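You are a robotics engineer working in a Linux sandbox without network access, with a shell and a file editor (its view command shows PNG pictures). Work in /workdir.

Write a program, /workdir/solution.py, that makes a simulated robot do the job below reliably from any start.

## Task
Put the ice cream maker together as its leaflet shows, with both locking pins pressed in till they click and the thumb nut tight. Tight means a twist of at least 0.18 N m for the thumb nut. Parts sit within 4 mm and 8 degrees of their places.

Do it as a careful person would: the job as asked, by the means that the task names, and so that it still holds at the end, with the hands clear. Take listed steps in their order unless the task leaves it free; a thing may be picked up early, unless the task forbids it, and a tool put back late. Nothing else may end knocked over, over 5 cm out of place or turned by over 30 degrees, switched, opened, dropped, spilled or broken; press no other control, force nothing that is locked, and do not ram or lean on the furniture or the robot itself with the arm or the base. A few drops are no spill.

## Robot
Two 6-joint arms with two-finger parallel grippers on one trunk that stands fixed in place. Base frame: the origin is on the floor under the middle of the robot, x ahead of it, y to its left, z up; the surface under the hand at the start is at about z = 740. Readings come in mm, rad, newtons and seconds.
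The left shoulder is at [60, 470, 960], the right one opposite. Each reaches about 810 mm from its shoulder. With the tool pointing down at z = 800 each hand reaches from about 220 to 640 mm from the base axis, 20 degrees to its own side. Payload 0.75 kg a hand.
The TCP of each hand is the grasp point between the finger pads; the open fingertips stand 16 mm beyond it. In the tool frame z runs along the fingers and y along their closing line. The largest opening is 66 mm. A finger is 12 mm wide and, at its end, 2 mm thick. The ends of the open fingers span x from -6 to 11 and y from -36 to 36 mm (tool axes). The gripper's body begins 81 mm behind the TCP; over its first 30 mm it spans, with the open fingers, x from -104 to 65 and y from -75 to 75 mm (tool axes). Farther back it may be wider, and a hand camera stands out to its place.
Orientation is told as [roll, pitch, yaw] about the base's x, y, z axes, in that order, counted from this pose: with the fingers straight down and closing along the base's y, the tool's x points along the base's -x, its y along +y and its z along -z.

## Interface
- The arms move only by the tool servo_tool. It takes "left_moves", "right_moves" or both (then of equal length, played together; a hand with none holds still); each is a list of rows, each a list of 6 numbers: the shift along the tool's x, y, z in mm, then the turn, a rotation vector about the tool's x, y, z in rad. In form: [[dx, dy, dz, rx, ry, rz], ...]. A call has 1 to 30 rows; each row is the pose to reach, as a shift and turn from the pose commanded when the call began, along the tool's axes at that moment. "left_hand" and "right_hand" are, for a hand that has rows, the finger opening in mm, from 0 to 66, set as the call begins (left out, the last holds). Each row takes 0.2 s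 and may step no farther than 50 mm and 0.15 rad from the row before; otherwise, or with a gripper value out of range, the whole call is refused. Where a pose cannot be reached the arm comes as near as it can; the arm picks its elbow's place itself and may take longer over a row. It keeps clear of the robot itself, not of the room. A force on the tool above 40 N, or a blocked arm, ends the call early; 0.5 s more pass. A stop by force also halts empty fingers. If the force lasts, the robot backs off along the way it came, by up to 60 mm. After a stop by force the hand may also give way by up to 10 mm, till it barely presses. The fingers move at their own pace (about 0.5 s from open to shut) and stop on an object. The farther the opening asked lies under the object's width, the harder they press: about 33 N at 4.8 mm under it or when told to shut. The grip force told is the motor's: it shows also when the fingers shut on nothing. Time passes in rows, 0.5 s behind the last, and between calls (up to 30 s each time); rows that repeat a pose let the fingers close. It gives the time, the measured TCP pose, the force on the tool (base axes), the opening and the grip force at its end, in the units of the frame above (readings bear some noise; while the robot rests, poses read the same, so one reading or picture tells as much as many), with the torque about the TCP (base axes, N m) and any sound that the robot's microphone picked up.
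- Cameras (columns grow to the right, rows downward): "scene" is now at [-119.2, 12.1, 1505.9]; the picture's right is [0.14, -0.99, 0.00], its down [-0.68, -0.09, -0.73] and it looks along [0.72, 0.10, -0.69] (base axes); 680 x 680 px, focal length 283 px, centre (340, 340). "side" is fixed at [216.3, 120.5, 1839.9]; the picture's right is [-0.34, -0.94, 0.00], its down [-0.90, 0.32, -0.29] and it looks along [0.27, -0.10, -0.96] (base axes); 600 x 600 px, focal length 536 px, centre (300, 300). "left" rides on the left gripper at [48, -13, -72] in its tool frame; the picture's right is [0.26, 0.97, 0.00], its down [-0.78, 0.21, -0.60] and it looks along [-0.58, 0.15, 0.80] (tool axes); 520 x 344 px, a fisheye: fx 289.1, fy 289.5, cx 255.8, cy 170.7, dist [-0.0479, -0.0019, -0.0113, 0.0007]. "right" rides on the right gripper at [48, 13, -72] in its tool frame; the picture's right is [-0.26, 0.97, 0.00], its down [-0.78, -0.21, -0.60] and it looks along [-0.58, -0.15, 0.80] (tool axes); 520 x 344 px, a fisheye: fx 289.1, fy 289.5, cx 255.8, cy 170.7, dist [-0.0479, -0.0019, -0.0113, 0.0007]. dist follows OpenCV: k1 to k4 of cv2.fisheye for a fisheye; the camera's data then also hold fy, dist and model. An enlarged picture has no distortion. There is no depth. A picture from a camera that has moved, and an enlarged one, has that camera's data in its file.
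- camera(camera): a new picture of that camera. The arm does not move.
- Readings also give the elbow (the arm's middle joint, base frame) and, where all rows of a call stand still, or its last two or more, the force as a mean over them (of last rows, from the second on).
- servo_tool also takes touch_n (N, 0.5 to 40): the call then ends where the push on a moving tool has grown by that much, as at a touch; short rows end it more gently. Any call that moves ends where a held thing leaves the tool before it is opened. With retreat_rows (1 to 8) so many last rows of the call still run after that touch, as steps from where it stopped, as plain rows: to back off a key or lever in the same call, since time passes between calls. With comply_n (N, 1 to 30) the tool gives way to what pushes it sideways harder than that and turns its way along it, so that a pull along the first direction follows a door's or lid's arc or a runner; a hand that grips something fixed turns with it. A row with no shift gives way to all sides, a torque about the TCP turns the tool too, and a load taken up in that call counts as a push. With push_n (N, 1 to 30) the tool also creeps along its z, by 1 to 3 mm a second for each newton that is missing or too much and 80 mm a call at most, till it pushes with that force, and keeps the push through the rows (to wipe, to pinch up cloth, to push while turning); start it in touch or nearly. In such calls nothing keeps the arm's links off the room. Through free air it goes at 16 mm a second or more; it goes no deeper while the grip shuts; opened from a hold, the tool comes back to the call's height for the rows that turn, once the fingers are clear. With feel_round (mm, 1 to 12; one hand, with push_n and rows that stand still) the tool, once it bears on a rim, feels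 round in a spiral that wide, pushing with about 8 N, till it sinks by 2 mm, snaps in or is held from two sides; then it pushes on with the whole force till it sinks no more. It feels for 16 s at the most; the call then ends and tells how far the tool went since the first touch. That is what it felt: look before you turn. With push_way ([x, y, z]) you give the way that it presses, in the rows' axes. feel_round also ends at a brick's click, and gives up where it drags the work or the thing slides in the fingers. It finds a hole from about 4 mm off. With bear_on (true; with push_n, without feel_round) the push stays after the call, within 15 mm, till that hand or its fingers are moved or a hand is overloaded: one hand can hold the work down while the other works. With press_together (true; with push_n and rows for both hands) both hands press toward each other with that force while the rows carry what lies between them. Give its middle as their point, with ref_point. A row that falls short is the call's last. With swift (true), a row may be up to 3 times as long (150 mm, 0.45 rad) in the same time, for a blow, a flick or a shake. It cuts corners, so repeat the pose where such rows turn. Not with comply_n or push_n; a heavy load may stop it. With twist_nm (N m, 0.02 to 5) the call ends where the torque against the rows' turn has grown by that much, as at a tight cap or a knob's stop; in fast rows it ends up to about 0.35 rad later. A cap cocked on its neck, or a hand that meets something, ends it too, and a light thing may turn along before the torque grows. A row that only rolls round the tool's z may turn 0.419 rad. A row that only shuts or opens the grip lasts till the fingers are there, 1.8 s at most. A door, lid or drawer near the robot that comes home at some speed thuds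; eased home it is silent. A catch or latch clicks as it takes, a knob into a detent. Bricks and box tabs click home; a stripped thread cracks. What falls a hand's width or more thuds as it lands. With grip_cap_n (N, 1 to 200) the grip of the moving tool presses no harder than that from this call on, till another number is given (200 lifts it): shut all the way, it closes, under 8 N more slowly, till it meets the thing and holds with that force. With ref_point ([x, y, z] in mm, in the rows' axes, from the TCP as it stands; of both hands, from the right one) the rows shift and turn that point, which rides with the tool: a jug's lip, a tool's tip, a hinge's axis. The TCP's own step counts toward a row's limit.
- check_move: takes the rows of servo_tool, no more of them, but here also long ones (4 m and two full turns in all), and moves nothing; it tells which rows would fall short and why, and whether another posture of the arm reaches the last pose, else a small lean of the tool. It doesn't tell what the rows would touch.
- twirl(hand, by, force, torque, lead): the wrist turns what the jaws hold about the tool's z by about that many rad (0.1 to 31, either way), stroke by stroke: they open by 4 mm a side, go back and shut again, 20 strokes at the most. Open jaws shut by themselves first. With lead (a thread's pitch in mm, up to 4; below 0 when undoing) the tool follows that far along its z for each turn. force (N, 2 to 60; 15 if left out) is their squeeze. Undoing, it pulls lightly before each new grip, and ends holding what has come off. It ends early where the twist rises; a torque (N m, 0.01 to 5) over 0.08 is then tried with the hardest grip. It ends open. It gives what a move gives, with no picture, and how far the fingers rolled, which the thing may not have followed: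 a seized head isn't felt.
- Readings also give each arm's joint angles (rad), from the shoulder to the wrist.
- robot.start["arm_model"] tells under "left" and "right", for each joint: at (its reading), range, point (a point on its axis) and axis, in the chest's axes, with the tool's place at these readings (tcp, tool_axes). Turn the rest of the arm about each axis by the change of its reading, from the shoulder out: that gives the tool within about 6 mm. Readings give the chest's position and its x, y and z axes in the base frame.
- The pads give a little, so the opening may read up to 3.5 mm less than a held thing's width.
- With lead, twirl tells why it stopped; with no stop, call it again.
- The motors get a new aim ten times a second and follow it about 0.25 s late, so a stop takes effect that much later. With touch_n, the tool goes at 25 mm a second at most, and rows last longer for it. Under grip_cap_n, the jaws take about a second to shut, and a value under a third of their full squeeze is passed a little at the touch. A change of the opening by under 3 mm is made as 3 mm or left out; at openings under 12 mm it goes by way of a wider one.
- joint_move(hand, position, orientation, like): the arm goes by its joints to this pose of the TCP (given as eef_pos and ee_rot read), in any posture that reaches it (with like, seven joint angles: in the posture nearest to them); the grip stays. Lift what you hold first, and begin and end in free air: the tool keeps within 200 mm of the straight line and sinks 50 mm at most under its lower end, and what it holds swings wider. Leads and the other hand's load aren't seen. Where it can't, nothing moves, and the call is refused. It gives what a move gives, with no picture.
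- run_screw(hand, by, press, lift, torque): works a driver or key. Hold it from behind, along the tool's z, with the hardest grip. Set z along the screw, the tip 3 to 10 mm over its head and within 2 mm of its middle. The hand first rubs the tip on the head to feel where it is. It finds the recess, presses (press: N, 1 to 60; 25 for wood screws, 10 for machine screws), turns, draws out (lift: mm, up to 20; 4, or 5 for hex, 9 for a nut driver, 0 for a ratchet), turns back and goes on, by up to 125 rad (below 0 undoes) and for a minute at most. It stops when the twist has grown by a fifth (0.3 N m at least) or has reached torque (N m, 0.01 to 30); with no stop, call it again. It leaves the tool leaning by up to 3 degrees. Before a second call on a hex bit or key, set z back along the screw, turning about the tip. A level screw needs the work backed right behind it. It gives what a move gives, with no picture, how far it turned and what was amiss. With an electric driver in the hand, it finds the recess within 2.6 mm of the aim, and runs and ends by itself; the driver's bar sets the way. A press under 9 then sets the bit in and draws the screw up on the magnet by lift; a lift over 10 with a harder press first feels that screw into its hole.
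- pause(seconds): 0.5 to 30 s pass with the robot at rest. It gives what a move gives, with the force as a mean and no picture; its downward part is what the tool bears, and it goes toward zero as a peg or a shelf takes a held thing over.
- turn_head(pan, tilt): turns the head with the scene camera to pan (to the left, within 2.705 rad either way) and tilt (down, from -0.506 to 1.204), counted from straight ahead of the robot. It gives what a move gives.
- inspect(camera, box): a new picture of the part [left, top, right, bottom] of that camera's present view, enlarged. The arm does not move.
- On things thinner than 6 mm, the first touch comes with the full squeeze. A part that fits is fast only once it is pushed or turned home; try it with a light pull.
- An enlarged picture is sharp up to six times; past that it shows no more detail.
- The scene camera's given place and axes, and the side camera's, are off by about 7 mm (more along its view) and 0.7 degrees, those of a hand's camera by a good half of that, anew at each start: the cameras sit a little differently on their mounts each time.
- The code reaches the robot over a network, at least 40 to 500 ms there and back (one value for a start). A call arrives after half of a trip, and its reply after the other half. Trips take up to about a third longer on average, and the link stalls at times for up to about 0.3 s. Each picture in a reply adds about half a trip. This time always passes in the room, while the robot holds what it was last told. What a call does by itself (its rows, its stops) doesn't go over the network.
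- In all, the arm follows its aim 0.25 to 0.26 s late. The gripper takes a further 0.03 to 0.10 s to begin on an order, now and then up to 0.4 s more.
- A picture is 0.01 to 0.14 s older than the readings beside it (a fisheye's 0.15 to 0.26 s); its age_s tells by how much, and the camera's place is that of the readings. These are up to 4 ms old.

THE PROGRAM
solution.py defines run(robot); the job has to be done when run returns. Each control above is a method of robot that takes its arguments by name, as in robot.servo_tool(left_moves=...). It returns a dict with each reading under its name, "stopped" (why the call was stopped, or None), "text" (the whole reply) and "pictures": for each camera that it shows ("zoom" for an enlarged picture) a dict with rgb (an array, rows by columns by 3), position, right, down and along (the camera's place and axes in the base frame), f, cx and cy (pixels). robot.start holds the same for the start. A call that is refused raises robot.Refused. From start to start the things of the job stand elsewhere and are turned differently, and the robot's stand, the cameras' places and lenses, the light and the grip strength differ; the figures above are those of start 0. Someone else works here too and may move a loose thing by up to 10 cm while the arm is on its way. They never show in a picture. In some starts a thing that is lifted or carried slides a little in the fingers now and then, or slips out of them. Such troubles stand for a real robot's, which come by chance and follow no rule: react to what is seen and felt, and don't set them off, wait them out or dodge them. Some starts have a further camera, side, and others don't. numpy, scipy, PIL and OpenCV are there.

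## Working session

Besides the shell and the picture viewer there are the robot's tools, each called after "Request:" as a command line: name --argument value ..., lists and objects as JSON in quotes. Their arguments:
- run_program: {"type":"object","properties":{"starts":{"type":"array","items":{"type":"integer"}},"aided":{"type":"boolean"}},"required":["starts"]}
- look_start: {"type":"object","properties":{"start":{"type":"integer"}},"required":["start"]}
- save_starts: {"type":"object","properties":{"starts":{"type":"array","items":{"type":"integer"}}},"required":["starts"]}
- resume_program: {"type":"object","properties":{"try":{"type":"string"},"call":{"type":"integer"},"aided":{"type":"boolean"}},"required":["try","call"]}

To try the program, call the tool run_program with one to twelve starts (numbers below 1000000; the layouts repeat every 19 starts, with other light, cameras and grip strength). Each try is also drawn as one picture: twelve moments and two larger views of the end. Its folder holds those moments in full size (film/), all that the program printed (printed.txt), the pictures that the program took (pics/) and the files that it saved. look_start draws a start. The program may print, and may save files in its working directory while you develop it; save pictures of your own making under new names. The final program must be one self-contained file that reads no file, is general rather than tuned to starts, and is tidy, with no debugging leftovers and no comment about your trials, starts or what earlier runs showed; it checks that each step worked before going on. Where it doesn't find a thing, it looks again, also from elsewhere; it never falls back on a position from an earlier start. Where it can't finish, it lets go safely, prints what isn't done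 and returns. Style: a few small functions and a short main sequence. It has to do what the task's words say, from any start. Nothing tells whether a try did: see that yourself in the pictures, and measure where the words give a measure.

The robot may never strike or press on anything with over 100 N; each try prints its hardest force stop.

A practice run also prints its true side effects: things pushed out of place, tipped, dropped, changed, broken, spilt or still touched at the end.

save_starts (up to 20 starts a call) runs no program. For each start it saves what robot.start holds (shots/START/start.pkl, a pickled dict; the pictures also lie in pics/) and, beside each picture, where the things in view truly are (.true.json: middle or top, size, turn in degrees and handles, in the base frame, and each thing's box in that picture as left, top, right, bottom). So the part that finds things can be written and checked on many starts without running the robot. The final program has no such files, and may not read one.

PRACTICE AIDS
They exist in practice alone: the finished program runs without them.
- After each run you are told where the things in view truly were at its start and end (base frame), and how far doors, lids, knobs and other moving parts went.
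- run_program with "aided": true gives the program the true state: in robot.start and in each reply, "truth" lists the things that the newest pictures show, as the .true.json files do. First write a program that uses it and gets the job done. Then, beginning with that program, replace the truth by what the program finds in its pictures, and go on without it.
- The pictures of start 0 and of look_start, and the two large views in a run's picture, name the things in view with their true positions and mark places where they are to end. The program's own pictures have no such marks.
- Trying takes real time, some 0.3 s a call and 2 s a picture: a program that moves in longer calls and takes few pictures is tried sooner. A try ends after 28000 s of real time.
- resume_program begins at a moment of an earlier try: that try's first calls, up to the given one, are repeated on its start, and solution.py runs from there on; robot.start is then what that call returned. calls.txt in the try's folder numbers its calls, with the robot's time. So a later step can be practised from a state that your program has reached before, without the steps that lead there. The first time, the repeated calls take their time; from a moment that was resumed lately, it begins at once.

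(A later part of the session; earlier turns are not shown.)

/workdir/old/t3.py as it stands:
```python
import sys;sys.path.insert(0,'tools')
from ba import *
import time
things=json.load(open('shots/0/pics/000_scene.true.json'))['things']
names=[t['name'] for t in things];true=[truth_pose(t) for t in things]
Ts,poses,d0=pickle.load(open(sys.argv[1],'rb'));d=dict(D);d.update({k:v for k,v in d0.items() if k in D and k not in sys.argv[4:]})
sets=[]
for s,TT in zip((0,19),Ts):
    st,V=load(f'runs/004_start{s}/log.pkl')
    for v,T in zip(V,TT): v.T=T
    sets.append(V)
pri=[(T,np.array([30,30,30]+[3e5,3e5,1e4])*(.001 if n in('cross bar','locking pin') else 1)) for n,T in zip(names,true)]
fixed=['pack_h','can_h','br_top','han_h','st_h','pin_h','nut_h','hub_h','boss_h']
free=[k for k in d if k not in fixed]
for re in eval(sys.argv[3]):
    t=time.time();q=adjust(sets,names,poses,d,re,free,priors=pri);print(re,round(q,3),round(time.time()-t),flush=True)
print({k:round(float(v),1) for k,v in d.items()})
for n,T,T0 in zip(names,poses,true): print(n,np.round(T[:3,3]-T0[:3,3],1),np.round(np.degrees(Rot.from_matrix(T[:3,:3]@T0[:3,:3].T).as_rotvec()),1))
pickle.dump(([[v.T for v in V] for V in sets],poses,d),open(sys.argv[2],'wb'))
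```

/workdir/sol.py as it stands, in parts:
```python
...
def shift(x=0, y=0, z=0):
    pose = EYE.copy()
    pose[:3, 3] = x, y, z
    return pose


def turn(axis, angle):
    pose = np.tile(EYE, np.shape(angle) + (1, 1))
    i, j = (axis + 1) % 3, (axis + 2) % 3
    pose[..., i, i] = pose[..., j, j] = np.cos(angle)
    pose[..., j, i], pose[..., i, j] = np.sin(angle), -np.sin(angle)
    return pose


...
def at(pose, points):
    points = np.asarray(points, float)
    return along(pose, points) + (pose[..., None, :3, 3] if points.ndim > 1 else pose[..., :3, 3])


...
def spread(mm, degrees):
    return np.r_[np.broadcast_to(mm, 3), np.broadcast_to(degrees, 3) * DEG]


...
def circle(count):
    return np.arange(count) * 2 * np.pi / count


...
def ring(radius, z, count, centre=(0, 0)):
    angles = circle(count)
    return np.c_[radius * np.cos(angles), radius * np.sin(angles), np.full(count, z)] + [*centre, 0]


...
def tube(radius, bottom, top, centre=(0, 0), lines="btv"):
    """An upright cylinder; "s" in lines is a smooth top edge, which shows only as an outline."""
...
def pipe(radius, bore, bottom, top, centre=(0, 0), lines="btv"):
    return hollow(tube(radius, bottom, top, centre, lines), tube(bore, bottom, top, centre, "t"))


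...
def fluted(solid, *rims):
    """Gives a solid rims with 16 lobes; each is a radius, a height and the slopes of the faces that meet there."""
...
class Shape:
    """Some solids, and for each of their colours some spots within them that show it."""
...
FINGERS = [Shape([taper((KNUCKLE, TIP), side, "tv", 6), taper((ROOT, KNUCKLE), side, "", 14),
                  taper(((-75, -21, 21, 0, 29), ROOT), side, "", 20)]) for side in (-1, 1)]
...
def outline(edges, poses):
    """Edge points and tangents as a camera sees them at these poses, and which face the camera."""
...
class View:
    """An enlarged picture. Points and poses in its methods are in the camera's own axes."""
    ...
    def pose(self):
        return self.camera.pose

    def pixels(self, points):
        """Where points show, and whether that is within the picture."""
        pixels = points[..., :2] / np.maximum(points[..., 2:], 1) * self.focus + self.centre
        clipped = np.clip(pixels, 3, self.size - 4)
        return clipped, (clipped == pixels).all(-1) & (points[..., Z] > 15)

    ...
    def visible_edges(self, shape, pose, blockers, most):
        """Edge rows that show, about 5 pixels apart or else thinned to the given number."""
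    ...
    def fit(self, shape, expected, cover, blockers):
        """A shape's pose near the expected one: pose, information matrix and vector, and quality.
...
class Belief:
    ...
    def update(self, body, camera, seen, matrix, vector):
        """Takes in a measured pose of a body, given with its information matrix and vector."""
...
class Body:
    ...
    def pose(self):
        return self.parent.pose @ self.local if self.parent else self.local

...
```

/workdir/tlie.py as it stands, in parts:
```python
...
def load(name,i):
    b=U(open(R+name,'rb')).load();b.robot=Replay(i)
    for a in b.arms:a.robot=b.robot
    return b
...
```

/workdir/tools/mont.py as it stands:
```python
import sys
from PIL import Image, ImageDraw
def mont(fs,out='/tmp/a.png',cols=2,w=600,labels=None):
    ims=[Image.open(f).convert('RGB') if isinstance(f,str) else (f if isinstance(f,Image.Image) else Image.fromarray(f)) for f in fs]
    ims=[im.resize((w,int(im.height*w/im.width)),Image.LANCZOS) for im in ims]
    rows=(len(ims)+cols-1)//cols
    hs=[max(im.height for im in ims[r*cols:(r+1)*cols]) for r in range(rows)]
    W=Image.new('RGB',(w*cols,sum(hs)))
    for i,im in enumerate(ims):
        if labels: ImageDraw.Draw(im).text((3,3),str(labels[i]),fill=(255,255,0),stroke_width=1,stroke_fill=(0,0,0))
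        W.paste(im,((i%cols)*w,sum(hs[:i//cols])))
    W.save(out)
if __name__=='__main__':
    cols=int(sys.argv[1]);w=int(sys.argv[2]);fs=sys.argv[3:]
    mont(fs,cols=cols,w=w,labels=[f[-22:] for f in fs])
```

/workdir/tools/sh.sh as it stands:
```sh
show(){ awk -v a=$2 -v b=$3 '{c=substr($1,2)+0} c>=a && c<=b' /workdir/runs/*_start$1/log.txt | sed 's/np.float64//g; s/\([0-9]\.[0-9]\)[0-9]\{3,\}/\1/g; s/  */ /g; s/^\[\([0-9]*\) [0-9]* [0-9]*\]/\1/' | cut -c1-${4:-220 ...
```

```bash
cd /workdir; ls runs/038_start211 | head -80; . tools/sh.sh; show 211 520 640 200
```

```text
calls.txt
ck_0_30.pkl
ck_0_38.pkl
ck_0_58.pkl
ck_10_427.pkl
ck_12_510.pkl
ck_13_545.pkl
ck_13_566.pkl
ck_14_604.pkl
ck_14_680.pkl
ck_1_103.pkl
ck_2_135.pkl
ck_3_169.pkl
ck_4_197.pkl
ck_5_228.pkl
ck_6_269.pkl
ck_7_309.pkl
ck_8_353.pkl
ck_trouble_32.pkl
ck_trouble_52.pkl
ck_trouble_557.pkl
ck_trouble_668.pkl
film
film.png
log.txt
pics
printed.txt
rec.pkl
solution.py
tracks.pkl
v001.jpg
v002.jpg
v003.jpg
v004.jpg
v005.jpg
v006.jpg
v007.jpg
v008.jpg
v009.jpg
v010.jpg
v011.jpg
v012.jpg
v013.jpg
v014.jpg
v015.jpg
v016.jpg
v017.jpg
v018.jpg
v019.jpg
v020.jpg
v021.jpg
v022.jpg
v023.jpg
v024.jpg
v025.jpg
v026.jpg
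v027.jpg
v028.jpg
v029.jpg
v030.jpg
v031.jpg
v032.jpg
v033.jpg
v034.jpg
v035.jpg
v036.jpg
v037.jpg
v038.jpg
v039.jpg
v040.jpg
v041.jpg
v042.jpg
v043.jpg
v044.jpg
v045.jpg
v046.jpg
v047.jpg
v048.jpg
v049.jpg
v050.jpg
520 pic 132 right f455 tub 0.74 [-1.2 0.8 0. -0. 0. 0.8]
520 pic 132 right f455 crank 0.69 [ 0.3 1.3 0.8 -0.7 0.6 -1.5]
520 pic 133 scene f1526 tub 0.79 [ 0.8 -0.3 0. -0. -0. -0.3]
520 pic 133 scene f1526 dasher 0.73 [-0.2 -0.3 -0.2 0.4 -0.2 -0.1]
520 pic 133 scene f1526 crank 0.86 [ 0.5 1.3 0.4 -0.2 0.1 -0. ]
520 LOOK crank [ 1.1 2.5 47.3 -1.3 1.1 -1.9] base [ 3.9 -1.3 15.4 -2.6 -0.1 178.1] hand [ 5.3 -0.3 -16.7 -0.9 -0.7 178.4] 
521 move right 3 [325. 3. 949.] err [ 2.1 -0.8 -0.1] w 19.50
523 pic 134 right f449 tub 0.80 [-0. -0. 0.3 -0. -0. -0.1]
523 pic 134 right f449 crank 0.78 [ 0. 0. -0.3 -0.1 0.2 -0.1]
523 pic 135 scene f1526 tub 0.80 [ 0.1 0.1 0. -0. -0. -0.1]
523 pic 135 scene f1526 dasher 0.88 [0. 0. 0. 0.1 0.1 0.4]
523 pic 135 scene f1526 crank 0.94 [ 0.2 0.4 0.2 -0.1 0.1 0. ]
523 LOOK crank [ 2.6 1.9 27.1 -0.3 0.2 -0.6] base [ 3.9 -1.5 15.4 -2.7 0.1 178.5] hand [ 5.3 -0.4 -16.7 -1.2 -0.8 178.4] 
524 move right 1 [325. 4. 946.] err [ 1.8 -0. -0.6] w 19.50
525 move right 1 [323. 5. 947.] err [ 0.4 0.5 -0.2] w 19.50
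525 AIM crank (25.6, 1.2) [-0.1 0.6 25.4 0. -0.2 0. ]
526 move right 1 [323. 5. 947.] err [0.6 0.5 3.3] w 19.50
527 move right 1 [324. 6. 947.] err [1. 1.9 5.7] w 19.50
527 SINK crank (17.6,) False [-0.9 2.2 25. 0.7 0.1 0.1]
528 move right 1 [324. 6. 946.] err [0.8 2. 4.8] w 19.10
529 move right 1 [320. 2. 943.] err [-0.4 -0.6 1.8] w 19.10
530 move right 1 [322. 4. 937.] err [-1.5 1.4 -1.1] w 19.10
530 RUB crank (17.6, 1.2) True [-0.1 -1.1 15.3 -0.1 0. -0. ]
531 move right 1 [323. 5. 934.] err [-0.1 0.5 -1.1] w 19.10
532 move right 1 [323. 5. 934.] err [ 0.3 1. -1.5] w 19.10
533 move right 1 [322. 4. 932.] err [-1.1 -0.5 -3.8] w 19.10
534 move right 1 [323. 5. 936.] err [0.7 0.8 1.1] w 19.10
535 move right 1 [321. 4. 932.] err [-1.3 -0.7 -3.6] w 19.10
535 AIM crank (14, 0.5) [-0.2 -1.6 10.3 -0.2 -0.1 0.2]
536 move right 1 [321. 4. 927.] err [-1.1 -0.5 -2.3] w 19.10
536 SINK crank (6,) True [-0.3 -1.3 5. -0.1 -0.1 0.1]
537 move right 1 [321. 5. 924.] err [-1. 0.2 0. ] w 19.10
538 move right 1 [321. 5. 923.] err [-1. 0.3 2.7] w 19.10
539 move right 1 [321. 5. 923.] err [-0.9 0.5 5.6] w 19.10
539 SINK crank (-4, 4) False [-1.2 -0.3 1.6 0.1 0.1 0.2]
540 move right 1 [321. 5. 923.] err [ 0. -0.1 -0.1] w 29.20
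541 move right 5 [323. 3. 970.] err [ 1.8 -1.5 -3.4] w 29.20
543 pic 136 right f535 tub 0.68 [-1.1 0.4 0.3 0.1 -0.1 0.5]
543 pic 136 right f535 dasher 0.64 [-1.3 -0.9 1.9 0. -0.2 1. ]
543 pic 136 right f535 crank 0.75 [ 0.5 -0.8 -1.5 2.2 1.1 -0.5]
543 pic 137 scene f1526 tub 0.78 [ 0.7 -0.2 0. -0. 0. -0.1]
543 pic 137 scene f1526 dasher 0.54 [-0. 0.1 0.4 -0.1 0.1 0.4]
543 pic 137 scene f1526 crank 0.99 [ 0.9 -0. 2.9 -2.7 5.1 0.6]
543 LOOK crank [-2.1 -0.7 4.1 -0.3 6.3 0.3] base [ 5. -0.6 17.6 -2.6 0. 179.6] hand 
545 pic 138 right f491 tub 0.69 [-0. -0. -0. 0. -0.1 0.1]
545 pic 138 right f491 dasher 0.60 [-0.1 -0.2 -0. -0.1 0. -0.3]
545 pic 138 right f491 crank 0.72 [ 1. 0.9 -2.8 0.4 -0.9 0.1]
545 pic 139 scene f1539 tub 0.78 [ 0.1 0.1 0. -0. 0. -0.1]
545 pic 139 scene f1539 dasher 0.55 [-0.4 0.1 -0.1 -0.1 0.1 1.3]
545 pic 139 scene f1539 crank 0.92 [ 0.2 0.1 0.5 -0.1 -0.1 -0.2]
545 LOOK crank [-0.5 0.3 1.5 0.3 5.2 -0.9] base [ 5.7 -0.2 17.4 2.8 0.3 -179.2] hand 
545 SEATED crank [-0.5 0.3 1.5 0.3 5.2 -0.9]
545 CHECKPOINT 13_545 call 545
545 plan left thumb nut [398. 250. 747.] cost 0.98 w 26.40 40.40 pitch 8 q [-0.6 0.5 1.8 0.1 0.8 -2.2] [-1.1 0.6 1.2 0. 1.3 -0.3] 1.3s
546 move right 25 [ 296. -559. 1085.] err [-2.7 0.5 4.5] w 29.20
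547 move left 17 [397. 249. 819.] err [-1.8 1.2 1.2] w 40.60
548 pic 140 left f695 tray 0.92 [ 0.6 0.5 -0.5 0. 0. -0.1]
548 pic 140 left f695 thumb nut 0.96 [ 0. -0.5 -0.2 -3.1 1. 0. ]
548 SIGHT thumb nut tilt 0 
549 move left 3 [397. 248. 788.] err [-0.8 -0.3 -1. ] w 40.60
550 pic 141 left f905 thumb nut 0.98 [ 0.1 0.1 -0.3 0.2 0. -0. ]
550 SIGHT thumb nut tilt 0 
551 move left 4 [398. 253. 765.] err [-0.7 2.1 -2.9] w 40.60
552 move left 1 [398. 250. 765.] err [-0.7 -0.8 -2.9] w 40.60
553 move left 1 [397. 252. 764.] err [-1.5 1.2 -3.4] w 40.60
554 move left 1 [401. 249. 768.] err [ 2.3 -1.9 0.4] w 40.60
555 move left 1 [400. 251. 767.] err [ 1.4 0.1 -1. ] w 40.60
556 grip left 0 26.10 32.80 [-0.1, 1.2, -0.1]
557 TEXT servo_tool ["left joints allow a turn about the tool's z of: [5.236, -0.698]", 'stopped in row 9 (left hand): the held thing left the tool; the commanded pose is now the measured one']
557 Trouble: the left arm stopped: stopped in row 9 (left hand): the held thing left the tool; the commanded pose is now the measured one
557 CHECKPOINT trouble_557 call 557
559 grip left 0 0.00 23.60 [0.9, -0.5, 0.1]
560 move left 1 [400. 251. 817.] err [-0. -0.2 0.8] w 10.10
561 move left 5 [401. 244. 874.] err [ 1.5 -1. 7.7] w 10.10
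562 move left 17 [ 297. 560. 1085.] err [-3. -0.3 4.9] w 10.10
564 pic 142 scene f1048 tub 0.84 [ 0. 0. 0. -0. 0. -0.]
565 pic 143 scene f1191 tray 0.86 [ 0.4 0.6 0. -0. -0. 0.2]
566 pic 144 scene f1199 tray 0.93 [-0.5 0.8 -0. -0. 0. -0.4]
566 CHECKPOINT 13_566 call 566
568 move left 15 [387. 254. 983.] err [ 3.1 -1.1 -2.1] w 65.90
569 pic 146 left f339 tub 0.98 [-0.6 -0.4 0. 0. -0. 0.1]
569 pic 146 left f339 tray 0.95 [ 0.3 -0.5 -0.1 -0. -0. -0.1]
570 move left 24 [403. 266. 982.] err [-1. -0.3 -2.7] w 65.90
571 pic 147 left f339 tray 0.94 [-0.5 0.4 -0.1 0.1 0.1 0. ]
571 detect thumb nut 3 1.56 [436. 272. 749.] tilt 3 1.3s
571 pic 145 scene f1462 thumb nut 0.75 [-0.2 0.1 0.2 -1.9 1. 0.8]
571 pic 146 left f339 thumb nut 0.61 [-0.6 -1.2 1.7 -0.5 0.2 0.2]
571 pic 147 left f339 thumb nut 0.81 [-0. 0. 0.1 0.3 0.2 0.1]
571 plan left thumb nut [435. 272. 742.] cost 2.42 w 26.40 40.40 pitch 0 q [-0.5 0.6 1.8 -0. 0.7 0.2] [-1.1 0.7 0.9 -0. 1.5 -0.1] 1.2s
572 move left 17 [433. 272. 813.] err [-1.4 -0.1 -0.1] w 40.20
573 pic 148 left f743 tray 0.69 [-0.1 -0.1 -0.4 -0.1 -0. 0.2]
573 pic 148 left f743 thumb nut 0.54 [ 0. 0.3 -0. 0.2 1.2 1.6]
573 SIGHT thumb nut tilt 0 
574 move left 3 [436. 272. 786.] err [0.4 1. 0.6] w 40.20
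575 pic 149 left f959 tray 0.88 [ 0.2 -0.4 -0. -0. 0. 0. ]
575 pic 149 left f959 thumb nut 0.60 [ 0.1 -0. -0.1 -0. 0.1 0. ]
575 SIGHT thumb nut tilt 0 
576 move left 4 [434. 271. 763.] err [-1.6 -0.2 -0.3] w 40.20
577 move left 1 [437. 271. 763.] err [ 0.6 0.3 -0.3] w 40.20
578 grip left 0 26.10 32.80 [-0.1, 1.0, 0.3]
579 move left 5 [434. 273. 815.] err [-2.6 0.8 -1.1] w 26.10
580 move left 12 [321. 7. 997.] err [-0.9 -0.4 -1.7] w 26.10
582 pic 150 left f532 tub 0.75 [ 0.2 -0.1 -0.1 -0. 0. -0.3]
582 pic 150 left f532 dasher 0.73 [ 0. 0.1 -0. -0.1 0.1 1.5]
582 pic 150 left f532 thumb nut 0.66 [-0.9 0.4 0.4 -0. -0.1 -0.1]
582 pic 151 scene f1539 tub 0.79 [-0. 0.1 0. -0. -0. -0. ]
582 pic 151 scene f1539 dasher 0.67 [-0.2 0.1 0. 0. 0. 0. ]
582 pic 151 scene f1539 thumb nut 0.72 [ 0.4 0.1 0.1 -0.1 0.1 -0.1]
582 LOOK thumb nut [ 0. -1. 58.6 -0.2 0. -1.6] base [ 6. -0.4 17.4 3. 0.3 -177.7] hand [ -2.7 -0.7 -20.3 -0.2 -0.1 7.2] 
583 move left 6 [323. 6. 951.] err [ 1.7 -1.4 -3.3] w 26.10
585 pic 152 left f525 tub 0.69 [ 0.1 0.6 -0.4 -0.1 0. -0. ]
585 pic 152 left f525 thumb nut 0.68 [ 0. 0. -0. 0.1 -0. 0. ]
585 pic 153 scene f1526 tub 0.77 [-0.1 -0.5 0. -0. -0. 0. ]
585 pic 153 scene f1526 dasher 0.62 [-0.1 0.2 0.1 0. 0. 0.3]
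585 pic 153 scene f1526 thumb nut 0.62 [-0.2 -0.2 -0.2 0. -0.1 -0. ]
585 LOOK thumb nut [ 3.3 0.1 12.7 0.1 -0.1 -0.2] base [ 6.1 -0.6 17.5 3. 0.3 -177.4] hand [ -2.6 -0.7 -20.4 -0.2 -0.2 7.2] 
586 move left 1 [320. 7. 947.] err [-0.6 -0.7 -6. ] w 26.10
587 move left 1 [320. 9. 952.] err [-0.7 1. -0.8] w 26.10
588 move left 1 [321. 9. 954.] err [-0.4 1.2 1. ] w 26.10
589 move left 1 [322. 8. 954.] err [1. 0.1 0.8] w 26.10
590 move left 1 [321. 7. 954.] err [ 0.5 -0.2 1.4] w 26.10
590 AIM thumb nut (14, 0.5) [ 0.4 0.2 15.4 0. -0.1 -0. ]
591 move left 1 [321. 7. 952.] err [ 0.3 -0.8 0.3] w 26.10
592 move left 1 [321. 7. 947.] err [ 0. -0.8 -1.2] w 26.10
593 move left 1 [322. 7. 946.] err [ 1.2 -1.2 0.6] w 26.10
594 move left 1 [322. 6. 946.] err [ 1.2 -1.7 3.7] w 26.10
595 move left 1 [322. 6. 946.] err [ 1.1 -1.5 6.7] w 26.10
595 SINK thumb nut (6.5,) False [ 2. -0.5 7.2 -0.4 -0.9 -0. ]
596 move left 1 [322. 7. 946.] err [ 0.5 -2.1 4.9] w 26.10
597 move left 1 [319. 10. 941.] err [ 0.2 0.1 -0.2] w 26.10
597 RUB thumb nut (6.5, 1.2) True [-2.6 -0.1 2.1 0. -0.3 0.1]
598 move left 1 [320. 8. 940.] err [-0.5 -0.4 1.9] w 26.10
599 move left 1 [321. 7. 938.] err [ 0.3 -0.8 2.9] w 26.10
600 move left 1 [321. 7. 935.] err [ 0.7 -1.2 2.9] w 26.10
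600 SINK thumb nut (-4, 4) True [ 1.4 -0.5 -4. -0.2 -0.4 -0.3]
601 move left 1 [321. 7. 931.] err [-0.7 0.4 -3.9] w 36.30
602 move left 5 [322. 7. 980.] err [ 0.2 1.1 -0.7] w 36.30
604 pic 154 left f719 tub 0.65 [ 0.1 -0.2 -0.7 -0. 0. -0. ]
604 pic 154 left f719 thumb nut 0.63 [-1. 0.1 1.9 -0.1 5.1 -0.9]
604 pic 155 scene f1539 tub 0.80 [-0.3 -0. 0. -0. -0. 0. ]
604 pic 155 scene f1539 dasher 0.50 [-0. -0. -0. -0. 0. 0.]
604 pic 155 scene f1539 thumb nut 0.64 [-0.1 -0.3 -0.3 0.3 -0.1 0.1]
604 LOOK thumb nut [-0.4 -0.5 -2.1 0. 4.5 -1. ] base [ 6.1 -0.6 17.6 3. 0.3 -177.5] hand 
604 SEATED thumb nut [-0.4 -0.5 -2.1 0. 4.5 -1. ]
604 CHECKPOINT 14_604 call 604
605 move left 26 [ 303. 559. 1083.] err [ 3.3 -1.1 4.1] w 36.30
606 pic 156 scene f1526 tub 0.79 [ 0. -0. 0. -0. -0. 0.]
606 plan left crank [318. 11. 908.] cost 606.60 w 22.40 38.40 pitch 80 q [-1. 1.4 0.2 -1.1 3. -1.1] [-1. 1.4 0.2 -1.1 3. -1.1] 0.0s
606 plan right crank [318. 11. 908.] cost 0.84 w 22.40 38.40 pitch 80 q [ 0.6 0.8 1.4 1.5 1.6 -2.2] [ 0.6 0.8 1.4 1.5 1.6 -2.2] 0.1s
608 move right 33 [394. -82. 936.] err [ 1.1 0.8 -3.9] w 38.20
609 pic 157 right f797 tub 0.69 [-3.1 2.6 0.2 -0.2 -0.3 0.6]
609 pic 157 right f797 crank 0.78 [-0.3 -1.1 -0.5 -0.2 -0.2 -1.3]
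609 SIGHT crank tilt 7 
610 move right 3 [373. -64. 931.] err [-3. -1. -7.4] w 38.20
611 pic 158 right f789 tub 0.81 [-1.8 0.8 -0.2 -0.1 -0.1 0.1]
611 pic 158 right f789 crank 0.83 [-5.2 1.6 0.6 0.8 -0.1 0.7]
611 SIGHT crank tilt 7 
612 move right 4 [363. -39. 937.] err [ 0.7 1.5 -0.3] w 38.20
613 grip right 24.40 24.20 0.10 [0.6, 1.1, -0.8]
614 move left 26 [319. 6. 979.] err [-0.5 0.7 -4.1] w 36.30
616 pic 159 left f565 tub 0.74 [ 2.9 -2. 0.8 0.1 -0.2 -0.2]
616 pic 159 left f565 thumb nut 0.65 [-0.5 -0.1 -0.3 -0.3 -0. 0.2]
616 pic 160 scene f1526 tub 0.79 [ 1.2 -0.4 0. -0. 0. -0.1]
616 pic 160 scene f1526 dasher 0.48 [-0. -0. 0. 0. -0. -0.]
616 pic 160 scene f1526 thumb nut 0.61 [ 0. 0.2 0.2 -0. -0. 0. ]
616 LOOK thumb nut [-0.3 -0.5 -2.1 -0.3 4.5 0.4] base [ 6.3 -0.5 17.5 3. 0.3 -178.8] hand 
617 roll -2.20 0.02 -2.21 36.30 [319.4 6.9 976.1]
618 roll -1.80 0.05 -1.80 36.30 [319.7 7.7 976.9]
619 roll -1.40 0.05 -1.41 36.30 [320. 6.2 978.8]
620 roll -1.00 0.03 -1.01 36.30 [319.3 7.7 976.6]
621 roll -2.60 -0.02 -2.60 36.30 [320.3 7.2 978.5]
622 move left 3 [320. 12. 953.] err [ 1.4 2.3 -7.6] w 36.30
623 move left 1 [318. 10. 946.] err [ 0. 0.5 -2. ] w 36.30
624 roll -2.60 -0.02 -2.59 36.30 [317.8 10.5 946.3]
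625 pic 161 left f467 tub 0.75 [ 0.2 0.3 0.6 0.1 -0.1 0. ]
625 pic 161 left f467 thumb nut 0.65 [-0.2 -0.1 -0.6 -0.2 0. -0.2]
626 move left 2 [318. 11. 937.] err [ 0.9 1.2 -0.5] w 36.30
627 grip left 0 26.50 32.50 [-4.9, 7.7, -0.3]
629 roll -2.15 0.13 -2.16 26.10 [319.2 12.2 935.8]
630 roll -1.70 0.06 -1.71 26.10 [319.6 12.5 935.2]
631 roll -1.25 0.09 -1.26 26.10 [319.5 12.1 934.2]
633 grip left 35 35.50 0.10 [-2.5, 3.5, -3.5]
634 roll -2.60 0.03 -2.59 35.50 [319.7 11.2 935.4]
635 pic 162 left f468 tub 0.72 [ 0.4 0.2 0.7 0.1 -0.2 0. ]
635 pic 162 left f468 thumb nut 0.60 [-1.2 0.1 -0.1 0.2 0.2 -5.9]
636 move left 1 [317. 10. 935.] err [-0.1 -0.9 -3. ] w 35.50
637 move left 1 [319. 11. 938.] err [1.7 0.3 0.5] w 35.50
638 move left 1 [315. 12. 939.] err [-1.5 0.9 1. ] w 35.50
639 grip left 0 26.10 33.00 [3.2, -4.5, 0.3]
```

```bash
cd /workdir; python3 tools/mont.py 3 1200 runs/038_start211/v141.jpg runs/038_start211/v148.jpg runs/038_start211/v149.jpg runs/038_start211/v150.jpg runs/038_start211/v154.jpg runs/038_start211/v147.jpg; cat t3.py; cat t20.py | head -40; . tools/sh.sh; show 211 30 60 200 | grep -i -E "trouble|TEXT"; cat runs/038_start211/printed.txt | head -30
```

```text
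import sys,pickle,os,json
sys.path[:0]=['/workdir']
from sol import *
np.set_printoptions(precision=2,suppress=True,linewidth=200)
import sol
class U(pickle.Unpickler):
    def persistent_load(s,k): return None if k=='robot' else getattr(sol,k[6:]) if k.startswith('class ') else {'F0':FINGERS[0],'F1':FINGERS[1]}.get(k) or getattr(sol,k)
if __name__=='__main__':
  b=U(open('runs/015_start41/ck_pin.pkl','rb')).load()
  for p in b.parts: print(p.name,p.pose[:3,3],np.degrees(np.arctan2(p.pose[1,0],p.pose[0,0])))
  st,rec=pickle.load(open('runs/018_start41/rec.pkl','rb'))
  print([(k,v) for r in rec for k,v in r[2].items() if 'snap' in str(v) and k!='text'])
  for s in range(19):
    T=json.load(open('shots/%d/pics/000_scene.true.json'%s))['things']
    print(s,[(t['centre'][:2],t['yaw']) for t in T if t['name'] in('ice cream tub','hand crank','dasher')])
from t3 import *
b=U(open('runs/037_start171/ck_trouble_512.pkl','rb')).load();arm=b.arms[0];pin=arm.load
job=Insertion(b,arm,pin,b.tub,home_of(b,pin));print(job.offset,job.hand_at(0)[:3,3],arm.camera.pose[:3,3],pin.pose[:3,3])
job.farther=1.6;print(job.offset,job.hand_at(0)[:3,3],job.hand_at(0,np.array([1,0]))[:3,3])
b.missed.append(job.hand_at(0))
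b2=U(open('runs/037_start171/ck_10_533.pkl','rb')).load();bar,=b2.fitted(BAR)
goals=bar.pose@(vacant(b2, PIN, bar, ENDS @ shift(HOLE_X, 0, -PIN_DEPTH))[:,None]@ROUND).reshape(-1,4,4)
for k in range(3):
    p=Plan(b2,b2.arms[0],b2.loose(PIN)[0],goals,50);print(p.cost,np.degrees(np.arccos(-p.grasp.pose[2,2])),p.arm.solve(p.goal@p.grasp.pose));b2.missed.append(p.goal@p.grasp.pose)
b=U(open('runs/037_start204/ck_4_170.pkl','rb')).load()
pockets = vacant(b, PACK, b.tub, shift(z=FLOOR) @ POCKETS);pocket = pockets[apart(b.tub.pose @ pockets, b.arms[0].shoulder).argmax()]
goals=b.tub.pose@(pocket@ENDS).reshape(-1,4,4);d=Plan(b,b.arms[0],b.loose(PACK)[0],goals,135);print(d.cost,detour(b,d,goals,135)[1])
32 Trouble: the tub is not where it was
32 CHECKPOINT trouble_32 call 32
52 Trouble: the tub has not come along
52 CHECKPOINT trouble_52 call 52
Trying again: the tub is not where it was
  at call 32
Trying again: the tub has not come along
  at call 52
PUT ASIDE locking pin
Trying again: the left arm stopped: stopped in row 9 (left hand): the held thing left the tool; the commanded pose is now the measured one
  at call 557
Trying again: the left hand does not get to its place
  at call 668
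calls 916 pics 190 clock 1780.20 real 8681
```

View /tmp/a.png

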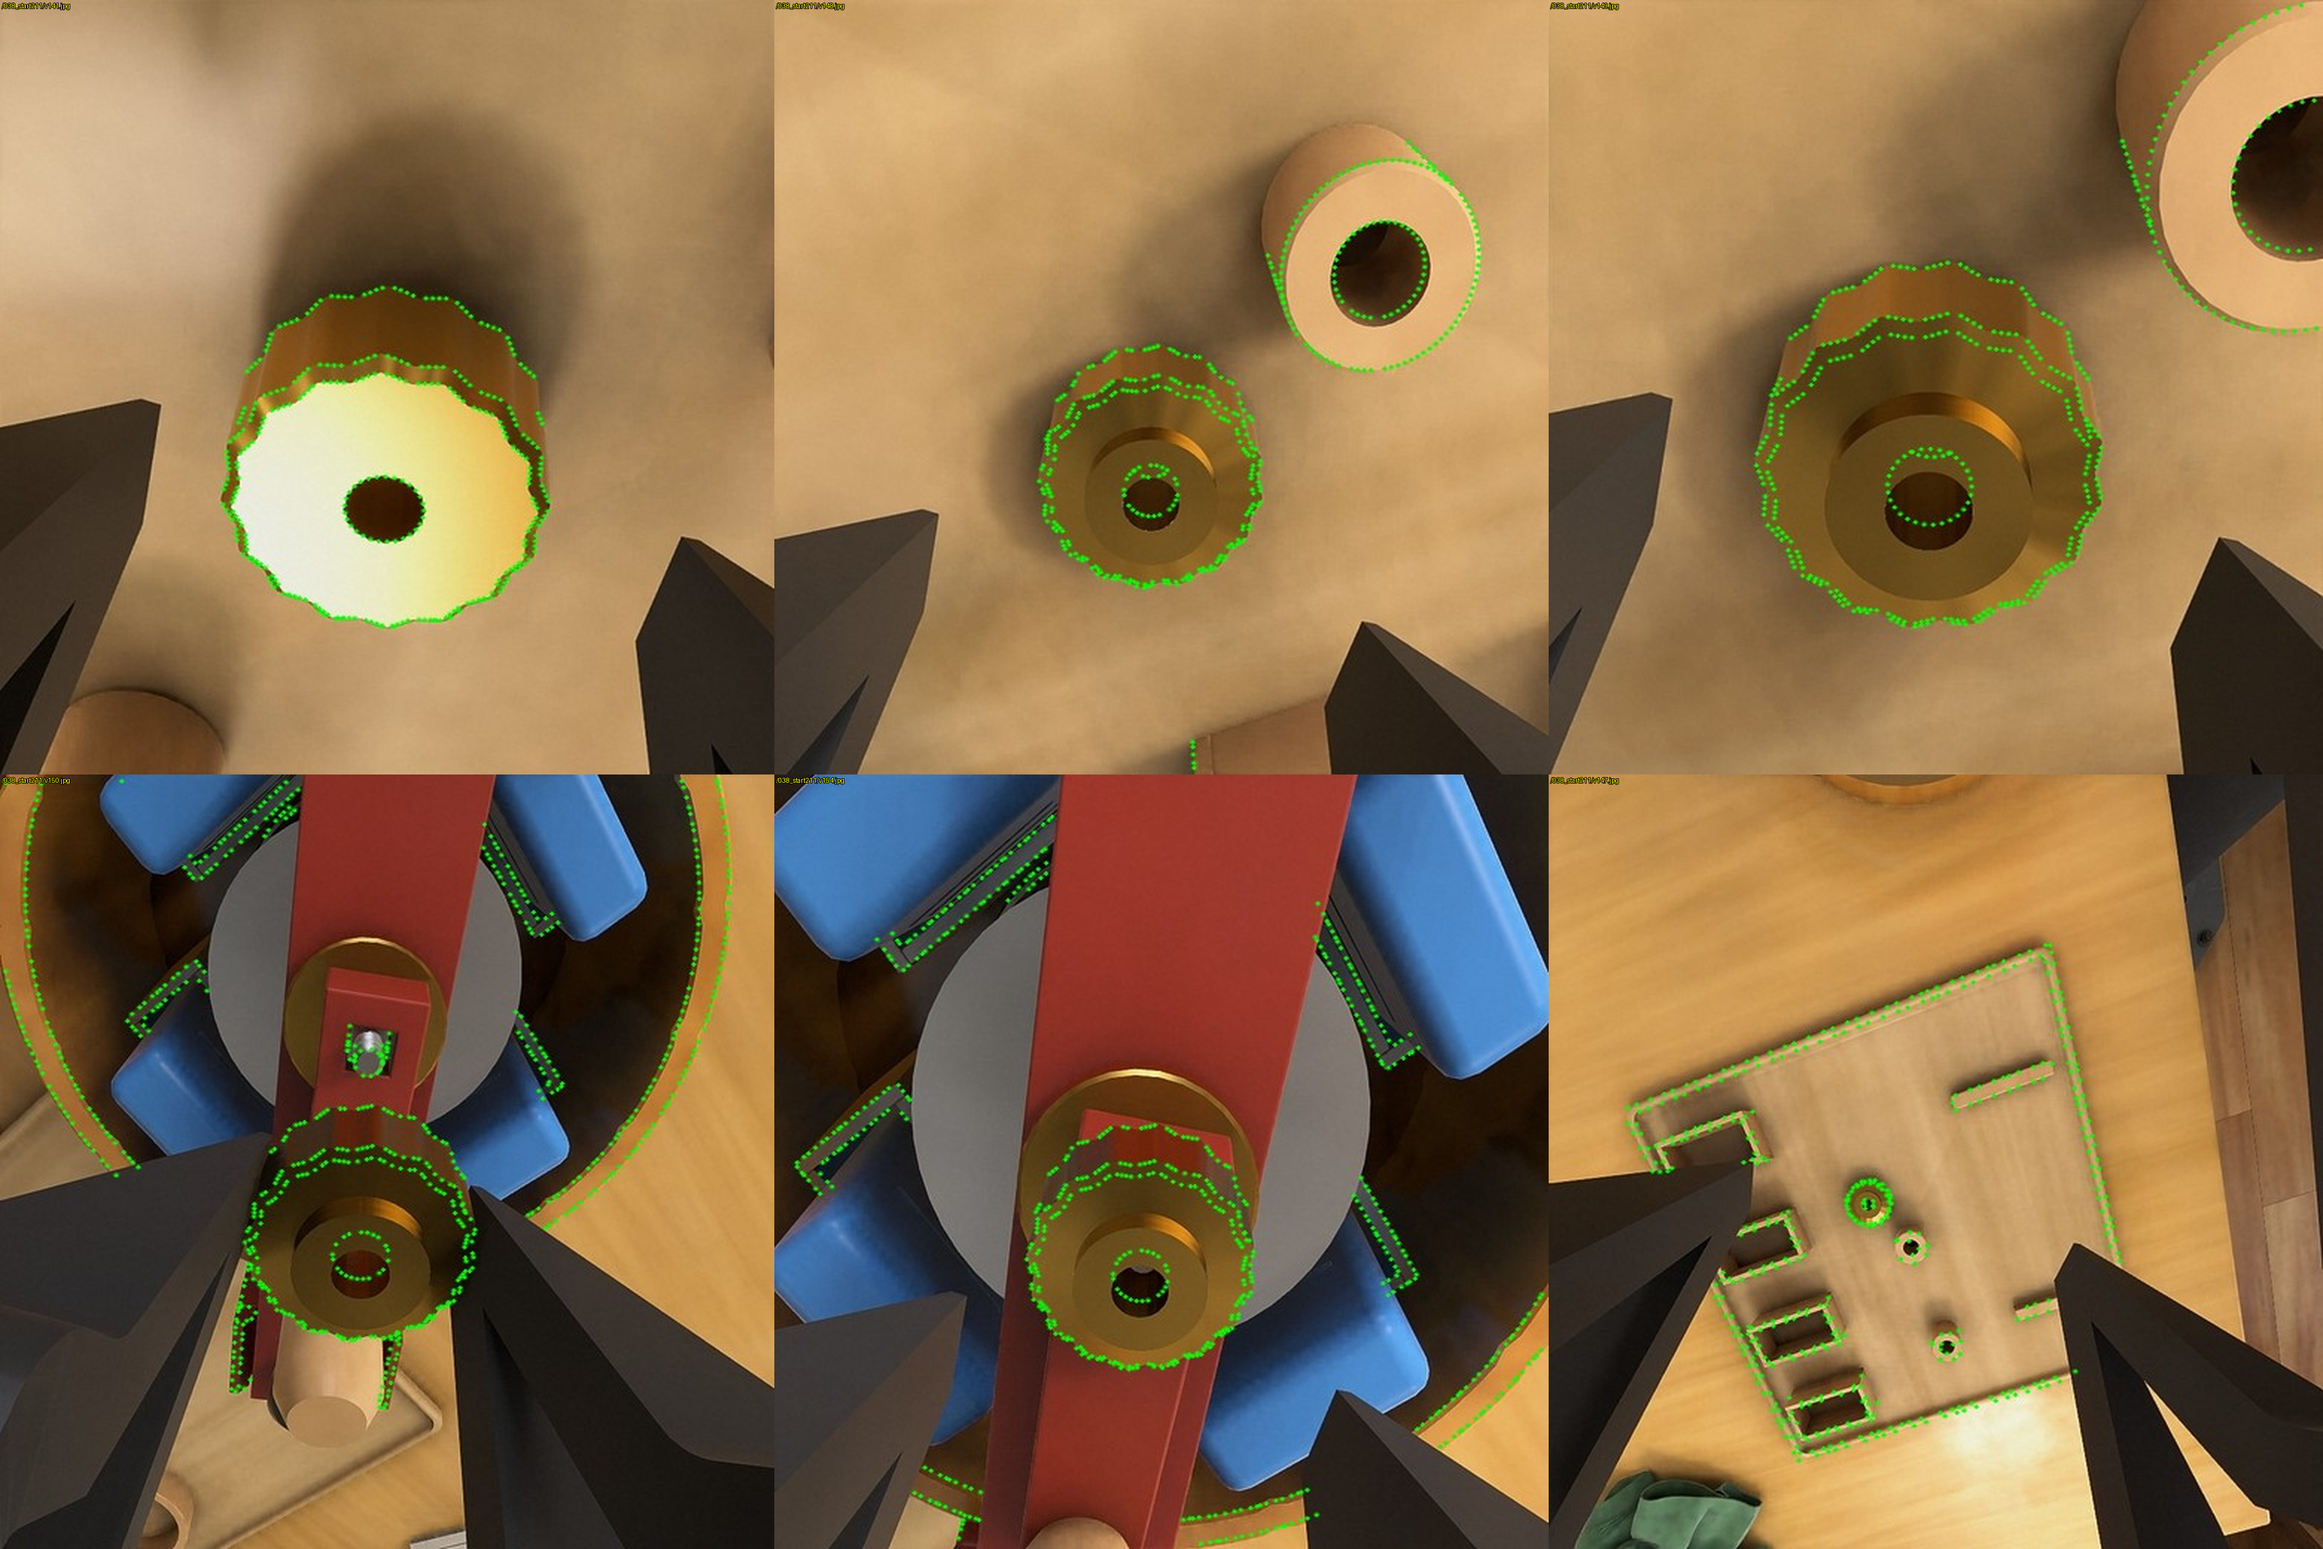

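```bash
cd /workdir; cat > t21.py <<'EOF'
from t3 import *
import glob
SH={k:v for k,v in vars(sol).items() if isinstance(v,Shape)};SH.update(F0=FINGERS[0],F1=FINGERS[1])
def nut(r=8,h=3,top=17):
    return Shape([fluted(pipe(13, 3.33, 4.9, 17, lines=""), (14, 4.9, -90, 0), (14, 16, 0, 45), (13, 17, 45, 90)),
             pipe(r, 3.33, 0, 4.9, lines="b"), tube(3.33,0,1,lines="b")], brass=ring(8, 15, 5))
N2=nut()
FL=shift(z=21.9)@turn(X,np.pi)
out=[]
for s in (211,209,213,214,225):
    R='runs/038_start%d'%s;st,rec=pickle.load(open(R+'/rec.pkl','rb'));TR=pickle.load(open(R+'/tracks.pkl','rb'))
    pics=[r[2]['pictures']['zoom'] for r in rec if r[0]=='inspect'];T=[t for t in TR if t[2]=='NUT']
    for t in T[:22 if s==211 else 16]:
        p=pics[t[0]-1];p={**p,'rgb':cv2.imdecode(p['rgb'],1)};v=View(p,None);B=[(SH[a],c) for a,c in t[5]]
        C=np.diag(spread(1.5,2)**2)
        q0=v.fit(N2,t[4],C,B)[-1];pose,_,_,q1=v.fit(N2,t[4]@FL,C,B)
        print(s,t[0],t[1],'d%.0f'%t[4][2,3],'old %.2f'%t[3],'up',q0 and round(q0,2),'flip',q1 and round(q1,2))
        if s==211 and t[0] in(148,149,150):
            c=v.pixels(at(pose,[0,0,8]))[0];h=18*v.focus/pose[2,3]*1.1;k=600/(2*h)
            M=np.array([[k,0,-k*(c[0]-h)],[0,k,-k*(c[1]-h)]]);im=cv2.warpAffine(p['rgb'],M,(600,600),flags=cv2.INTER_CUBIC)
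            for u in v.pixels(outline(v.visible_edges(N2,pose,B,400),pose)[0])[0]: cv2.circle(im,tuple(int(x*8) for x in M@np.r_[u,1]),7,(0,255,0),-1,cv2.LINE_AA,3)
            out.append(im)
cv2.imwrite('/tmp/a.png',np.hstack(out)[...,::-1])
EOF
time python3 t21.py
```

```text
211 4 left d394 old 0.71 up 0.76 flip 0.56
211 5 left d350 old 0.86 up 0.82 flip 0.65
211 6 left d283 old 0.77 up 0.8 flip 0.57
211 7 left d300 old 0.78 up 0.75 flip 0.74
211 8 scene d893 old 0.79 up 0.87 flip 0.74
211 101 left d396 old 0.83 up 0.82 flip 0.69
211 102 left d351 old 0.79 up 0.81 flip 0.72
211 103 left d287 old 0.76 up 0.75 flip 0.64
211 104 left d294 old 0.70 up 0.79 flip 0.7
211 105 scene d892 old 0.81 up 0.82 flip 0.7
211 140 left d149 old 0.96 up 0.96 flip 0.61
211 141 left d125 old 0.98 up 0.98 flip 0.65
211 145 scene d924 old 0.75 up 0.73 flip 0.92
211 146 left d315 old 0.61 up 0.72 flip 0.8
211 147 left d325 old 0.81 up 0.87 flip 0.81
211 148 left d150 old 0.54 up 0.54 flip 0.95
211 149 left d127 old 0.60 up 0.6 flip 0.98
211 150 left d108 old 0.66 up 0.66 flip 0.98
211 151 scene d683 old 0.72 up 0.7 flip 0.97
211 152 left d108 old 0.68 up 0.67 flip 1.0
211 153 scene d714 old 0.62 up 0.68 flip 0.87
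211 154 left d142 old 0.63 up 0.61 flip 0.97
209 4 left d395 old 0.70 up 0.72 flip 0.49
209 5 left d340 old 0.49 up 0.45 flip 0.43
209 6 left d271 old 0.78 up 0.81 flip 0.59
209 7 left d300 old 0.58 up 0.59 flip 0.5
209 8 scene d958 old 0.88 up 0.88 flip 0.8
209 90 left d398 old 0.73 up 0.74 flip 0.54
209 91 left d338 old 0.57 up 0.59 flip 0.56
209 92 left d281 old 0.62 up 0.65 flip 0.56
209 93 left d300 old 0.64 up 0.68 flip 0.51
209 94 scene d958 old 0.88 up 0.9 flip 0.83
209 133 left d139 old 0.94 up 0.95 flip 0.66
209 134 left d116 old 0.98 up 0.98 flip 0.63
209 135 left d98 old 0.92 up 0.92 flip 0.61
209 137 left d98 old 0.90 up 0.9 flip 0.61
209 139 left d132 old 0.86 up 0.87 flip 0.64
209 140 scene d706 old 0.81 up 0.82 flip 0.67
213 4 left d438 old 0.77 up 0.69 flip 0.58
213 5 left d337 old 0.83 up 0.78 flip 0.74
213 6 left d306 old 0.86 up 0.84 flip 0.66
213 7 left d367 old 0.73 up 0.86 flip 0.7
213 8 scene d1026 old 0.81 up 0.79 flip 0.73
213 101 left d446 old 0.64 up 0.55 flip 0.5
213 102 left d329 old 0.81 up 0.88 flip 0.75
213 103 left d313 old 0.86 up 0.83 flip 0.72
213 104 left d366 old 0.80 up 0.76 flip 0.68
213 105 scene d1025 old 0.91 up 0.89 flip 0.69
213 137 left d138 old 0.93 up 0.93 flip 0.7
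213 138 left d120 old 0.99 up 0.96 flip 0.7
213 139 left d99 old 0.92 up 0.89 flip 0.6
213 141 left d98 old 0.98 up 0.95 flip 0.66
213 143 left d138 old 0.90 up 0.89 flip 0.67
213 148 left d137 old 0.87 up 0.88 flip 0.65
214 4 left d405 old 0.81 up 0.81 flip 0.74
214 5 left d324 old 0.83 up 0.8 flip 0.68
214 8 scene d888 old 0.84 up 0.82 flip 0.7
214 99 left d406 old 0.90 up 0.85 flip 0.72
214 100 left d324 old 0.83 up 0.8 flip 0.65
214 103 scene d887 old 0.77 up 0.75 flip 0.66
214 137 left d143 old 0.78 up 0.78 flip 0.62
214 138 left d118 old 0.92 up 0.92 flip 0.65
214 139 left d103 old 0.84 up 0.84 flip 0.57
214 140 scene d668 old 0.92 up 0.92 flip 0.55
214 141 left d103 old 0.80 up 0.8 flip 0.58
214 142 scene d705 old 0.95 up 0.94 flip 0.53
214 143 left d137 old 0.89 up 0.89 flip 0.63
214 144 scene d710 old 0.90 up 0.92 flip 0.63
214 148 left d133 old 0.81 up 0.79 flip 0.63
214 149 scene d709 old 0.87 up 0.9 flip 0.68
225 4 left d385 old 0.72 up 0.75 flip 0.6
225 5 left d348 old 0.81 up 0.77 flip 0.59
225 6 left d299 old 0.87 up 0.85 flip 0.71
225 7 left d310 old 0.55 up 0.55 flip 0.52
225 8 scene d922 old 0.89 up 0.91 flip 0.68
225 98 left d382 old 0.72 up 0.72 flip 0.55
225 99 left d348 old 0.60 up 0.62 flip 0.59
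225 100 left d287 old 0.84 up 0.83 flip 0.69
225 101 left d311 old 0.69 up 0.7 flip 0.67
225 102 scene d919 old 0.79 up 0.87 flip 0.71
225 138 left d133 old 0.96 up 0.96 flip 0.63
225 139 left d115 old 0.99 up 0.99 flip 0.64
225 143 scene d922 old 0.89 up 0.88 flip 0.65
225 144 left d303 old 0.70 up 0.7 flip 0.6
225 145 left d303 old 0.80 up 0.81 flip 0.67
225 146 left d138 old 0.93 up 0.93 flip 0.61
real	0m29.175s
user	0m37.802s
sys	0m0.654s
```

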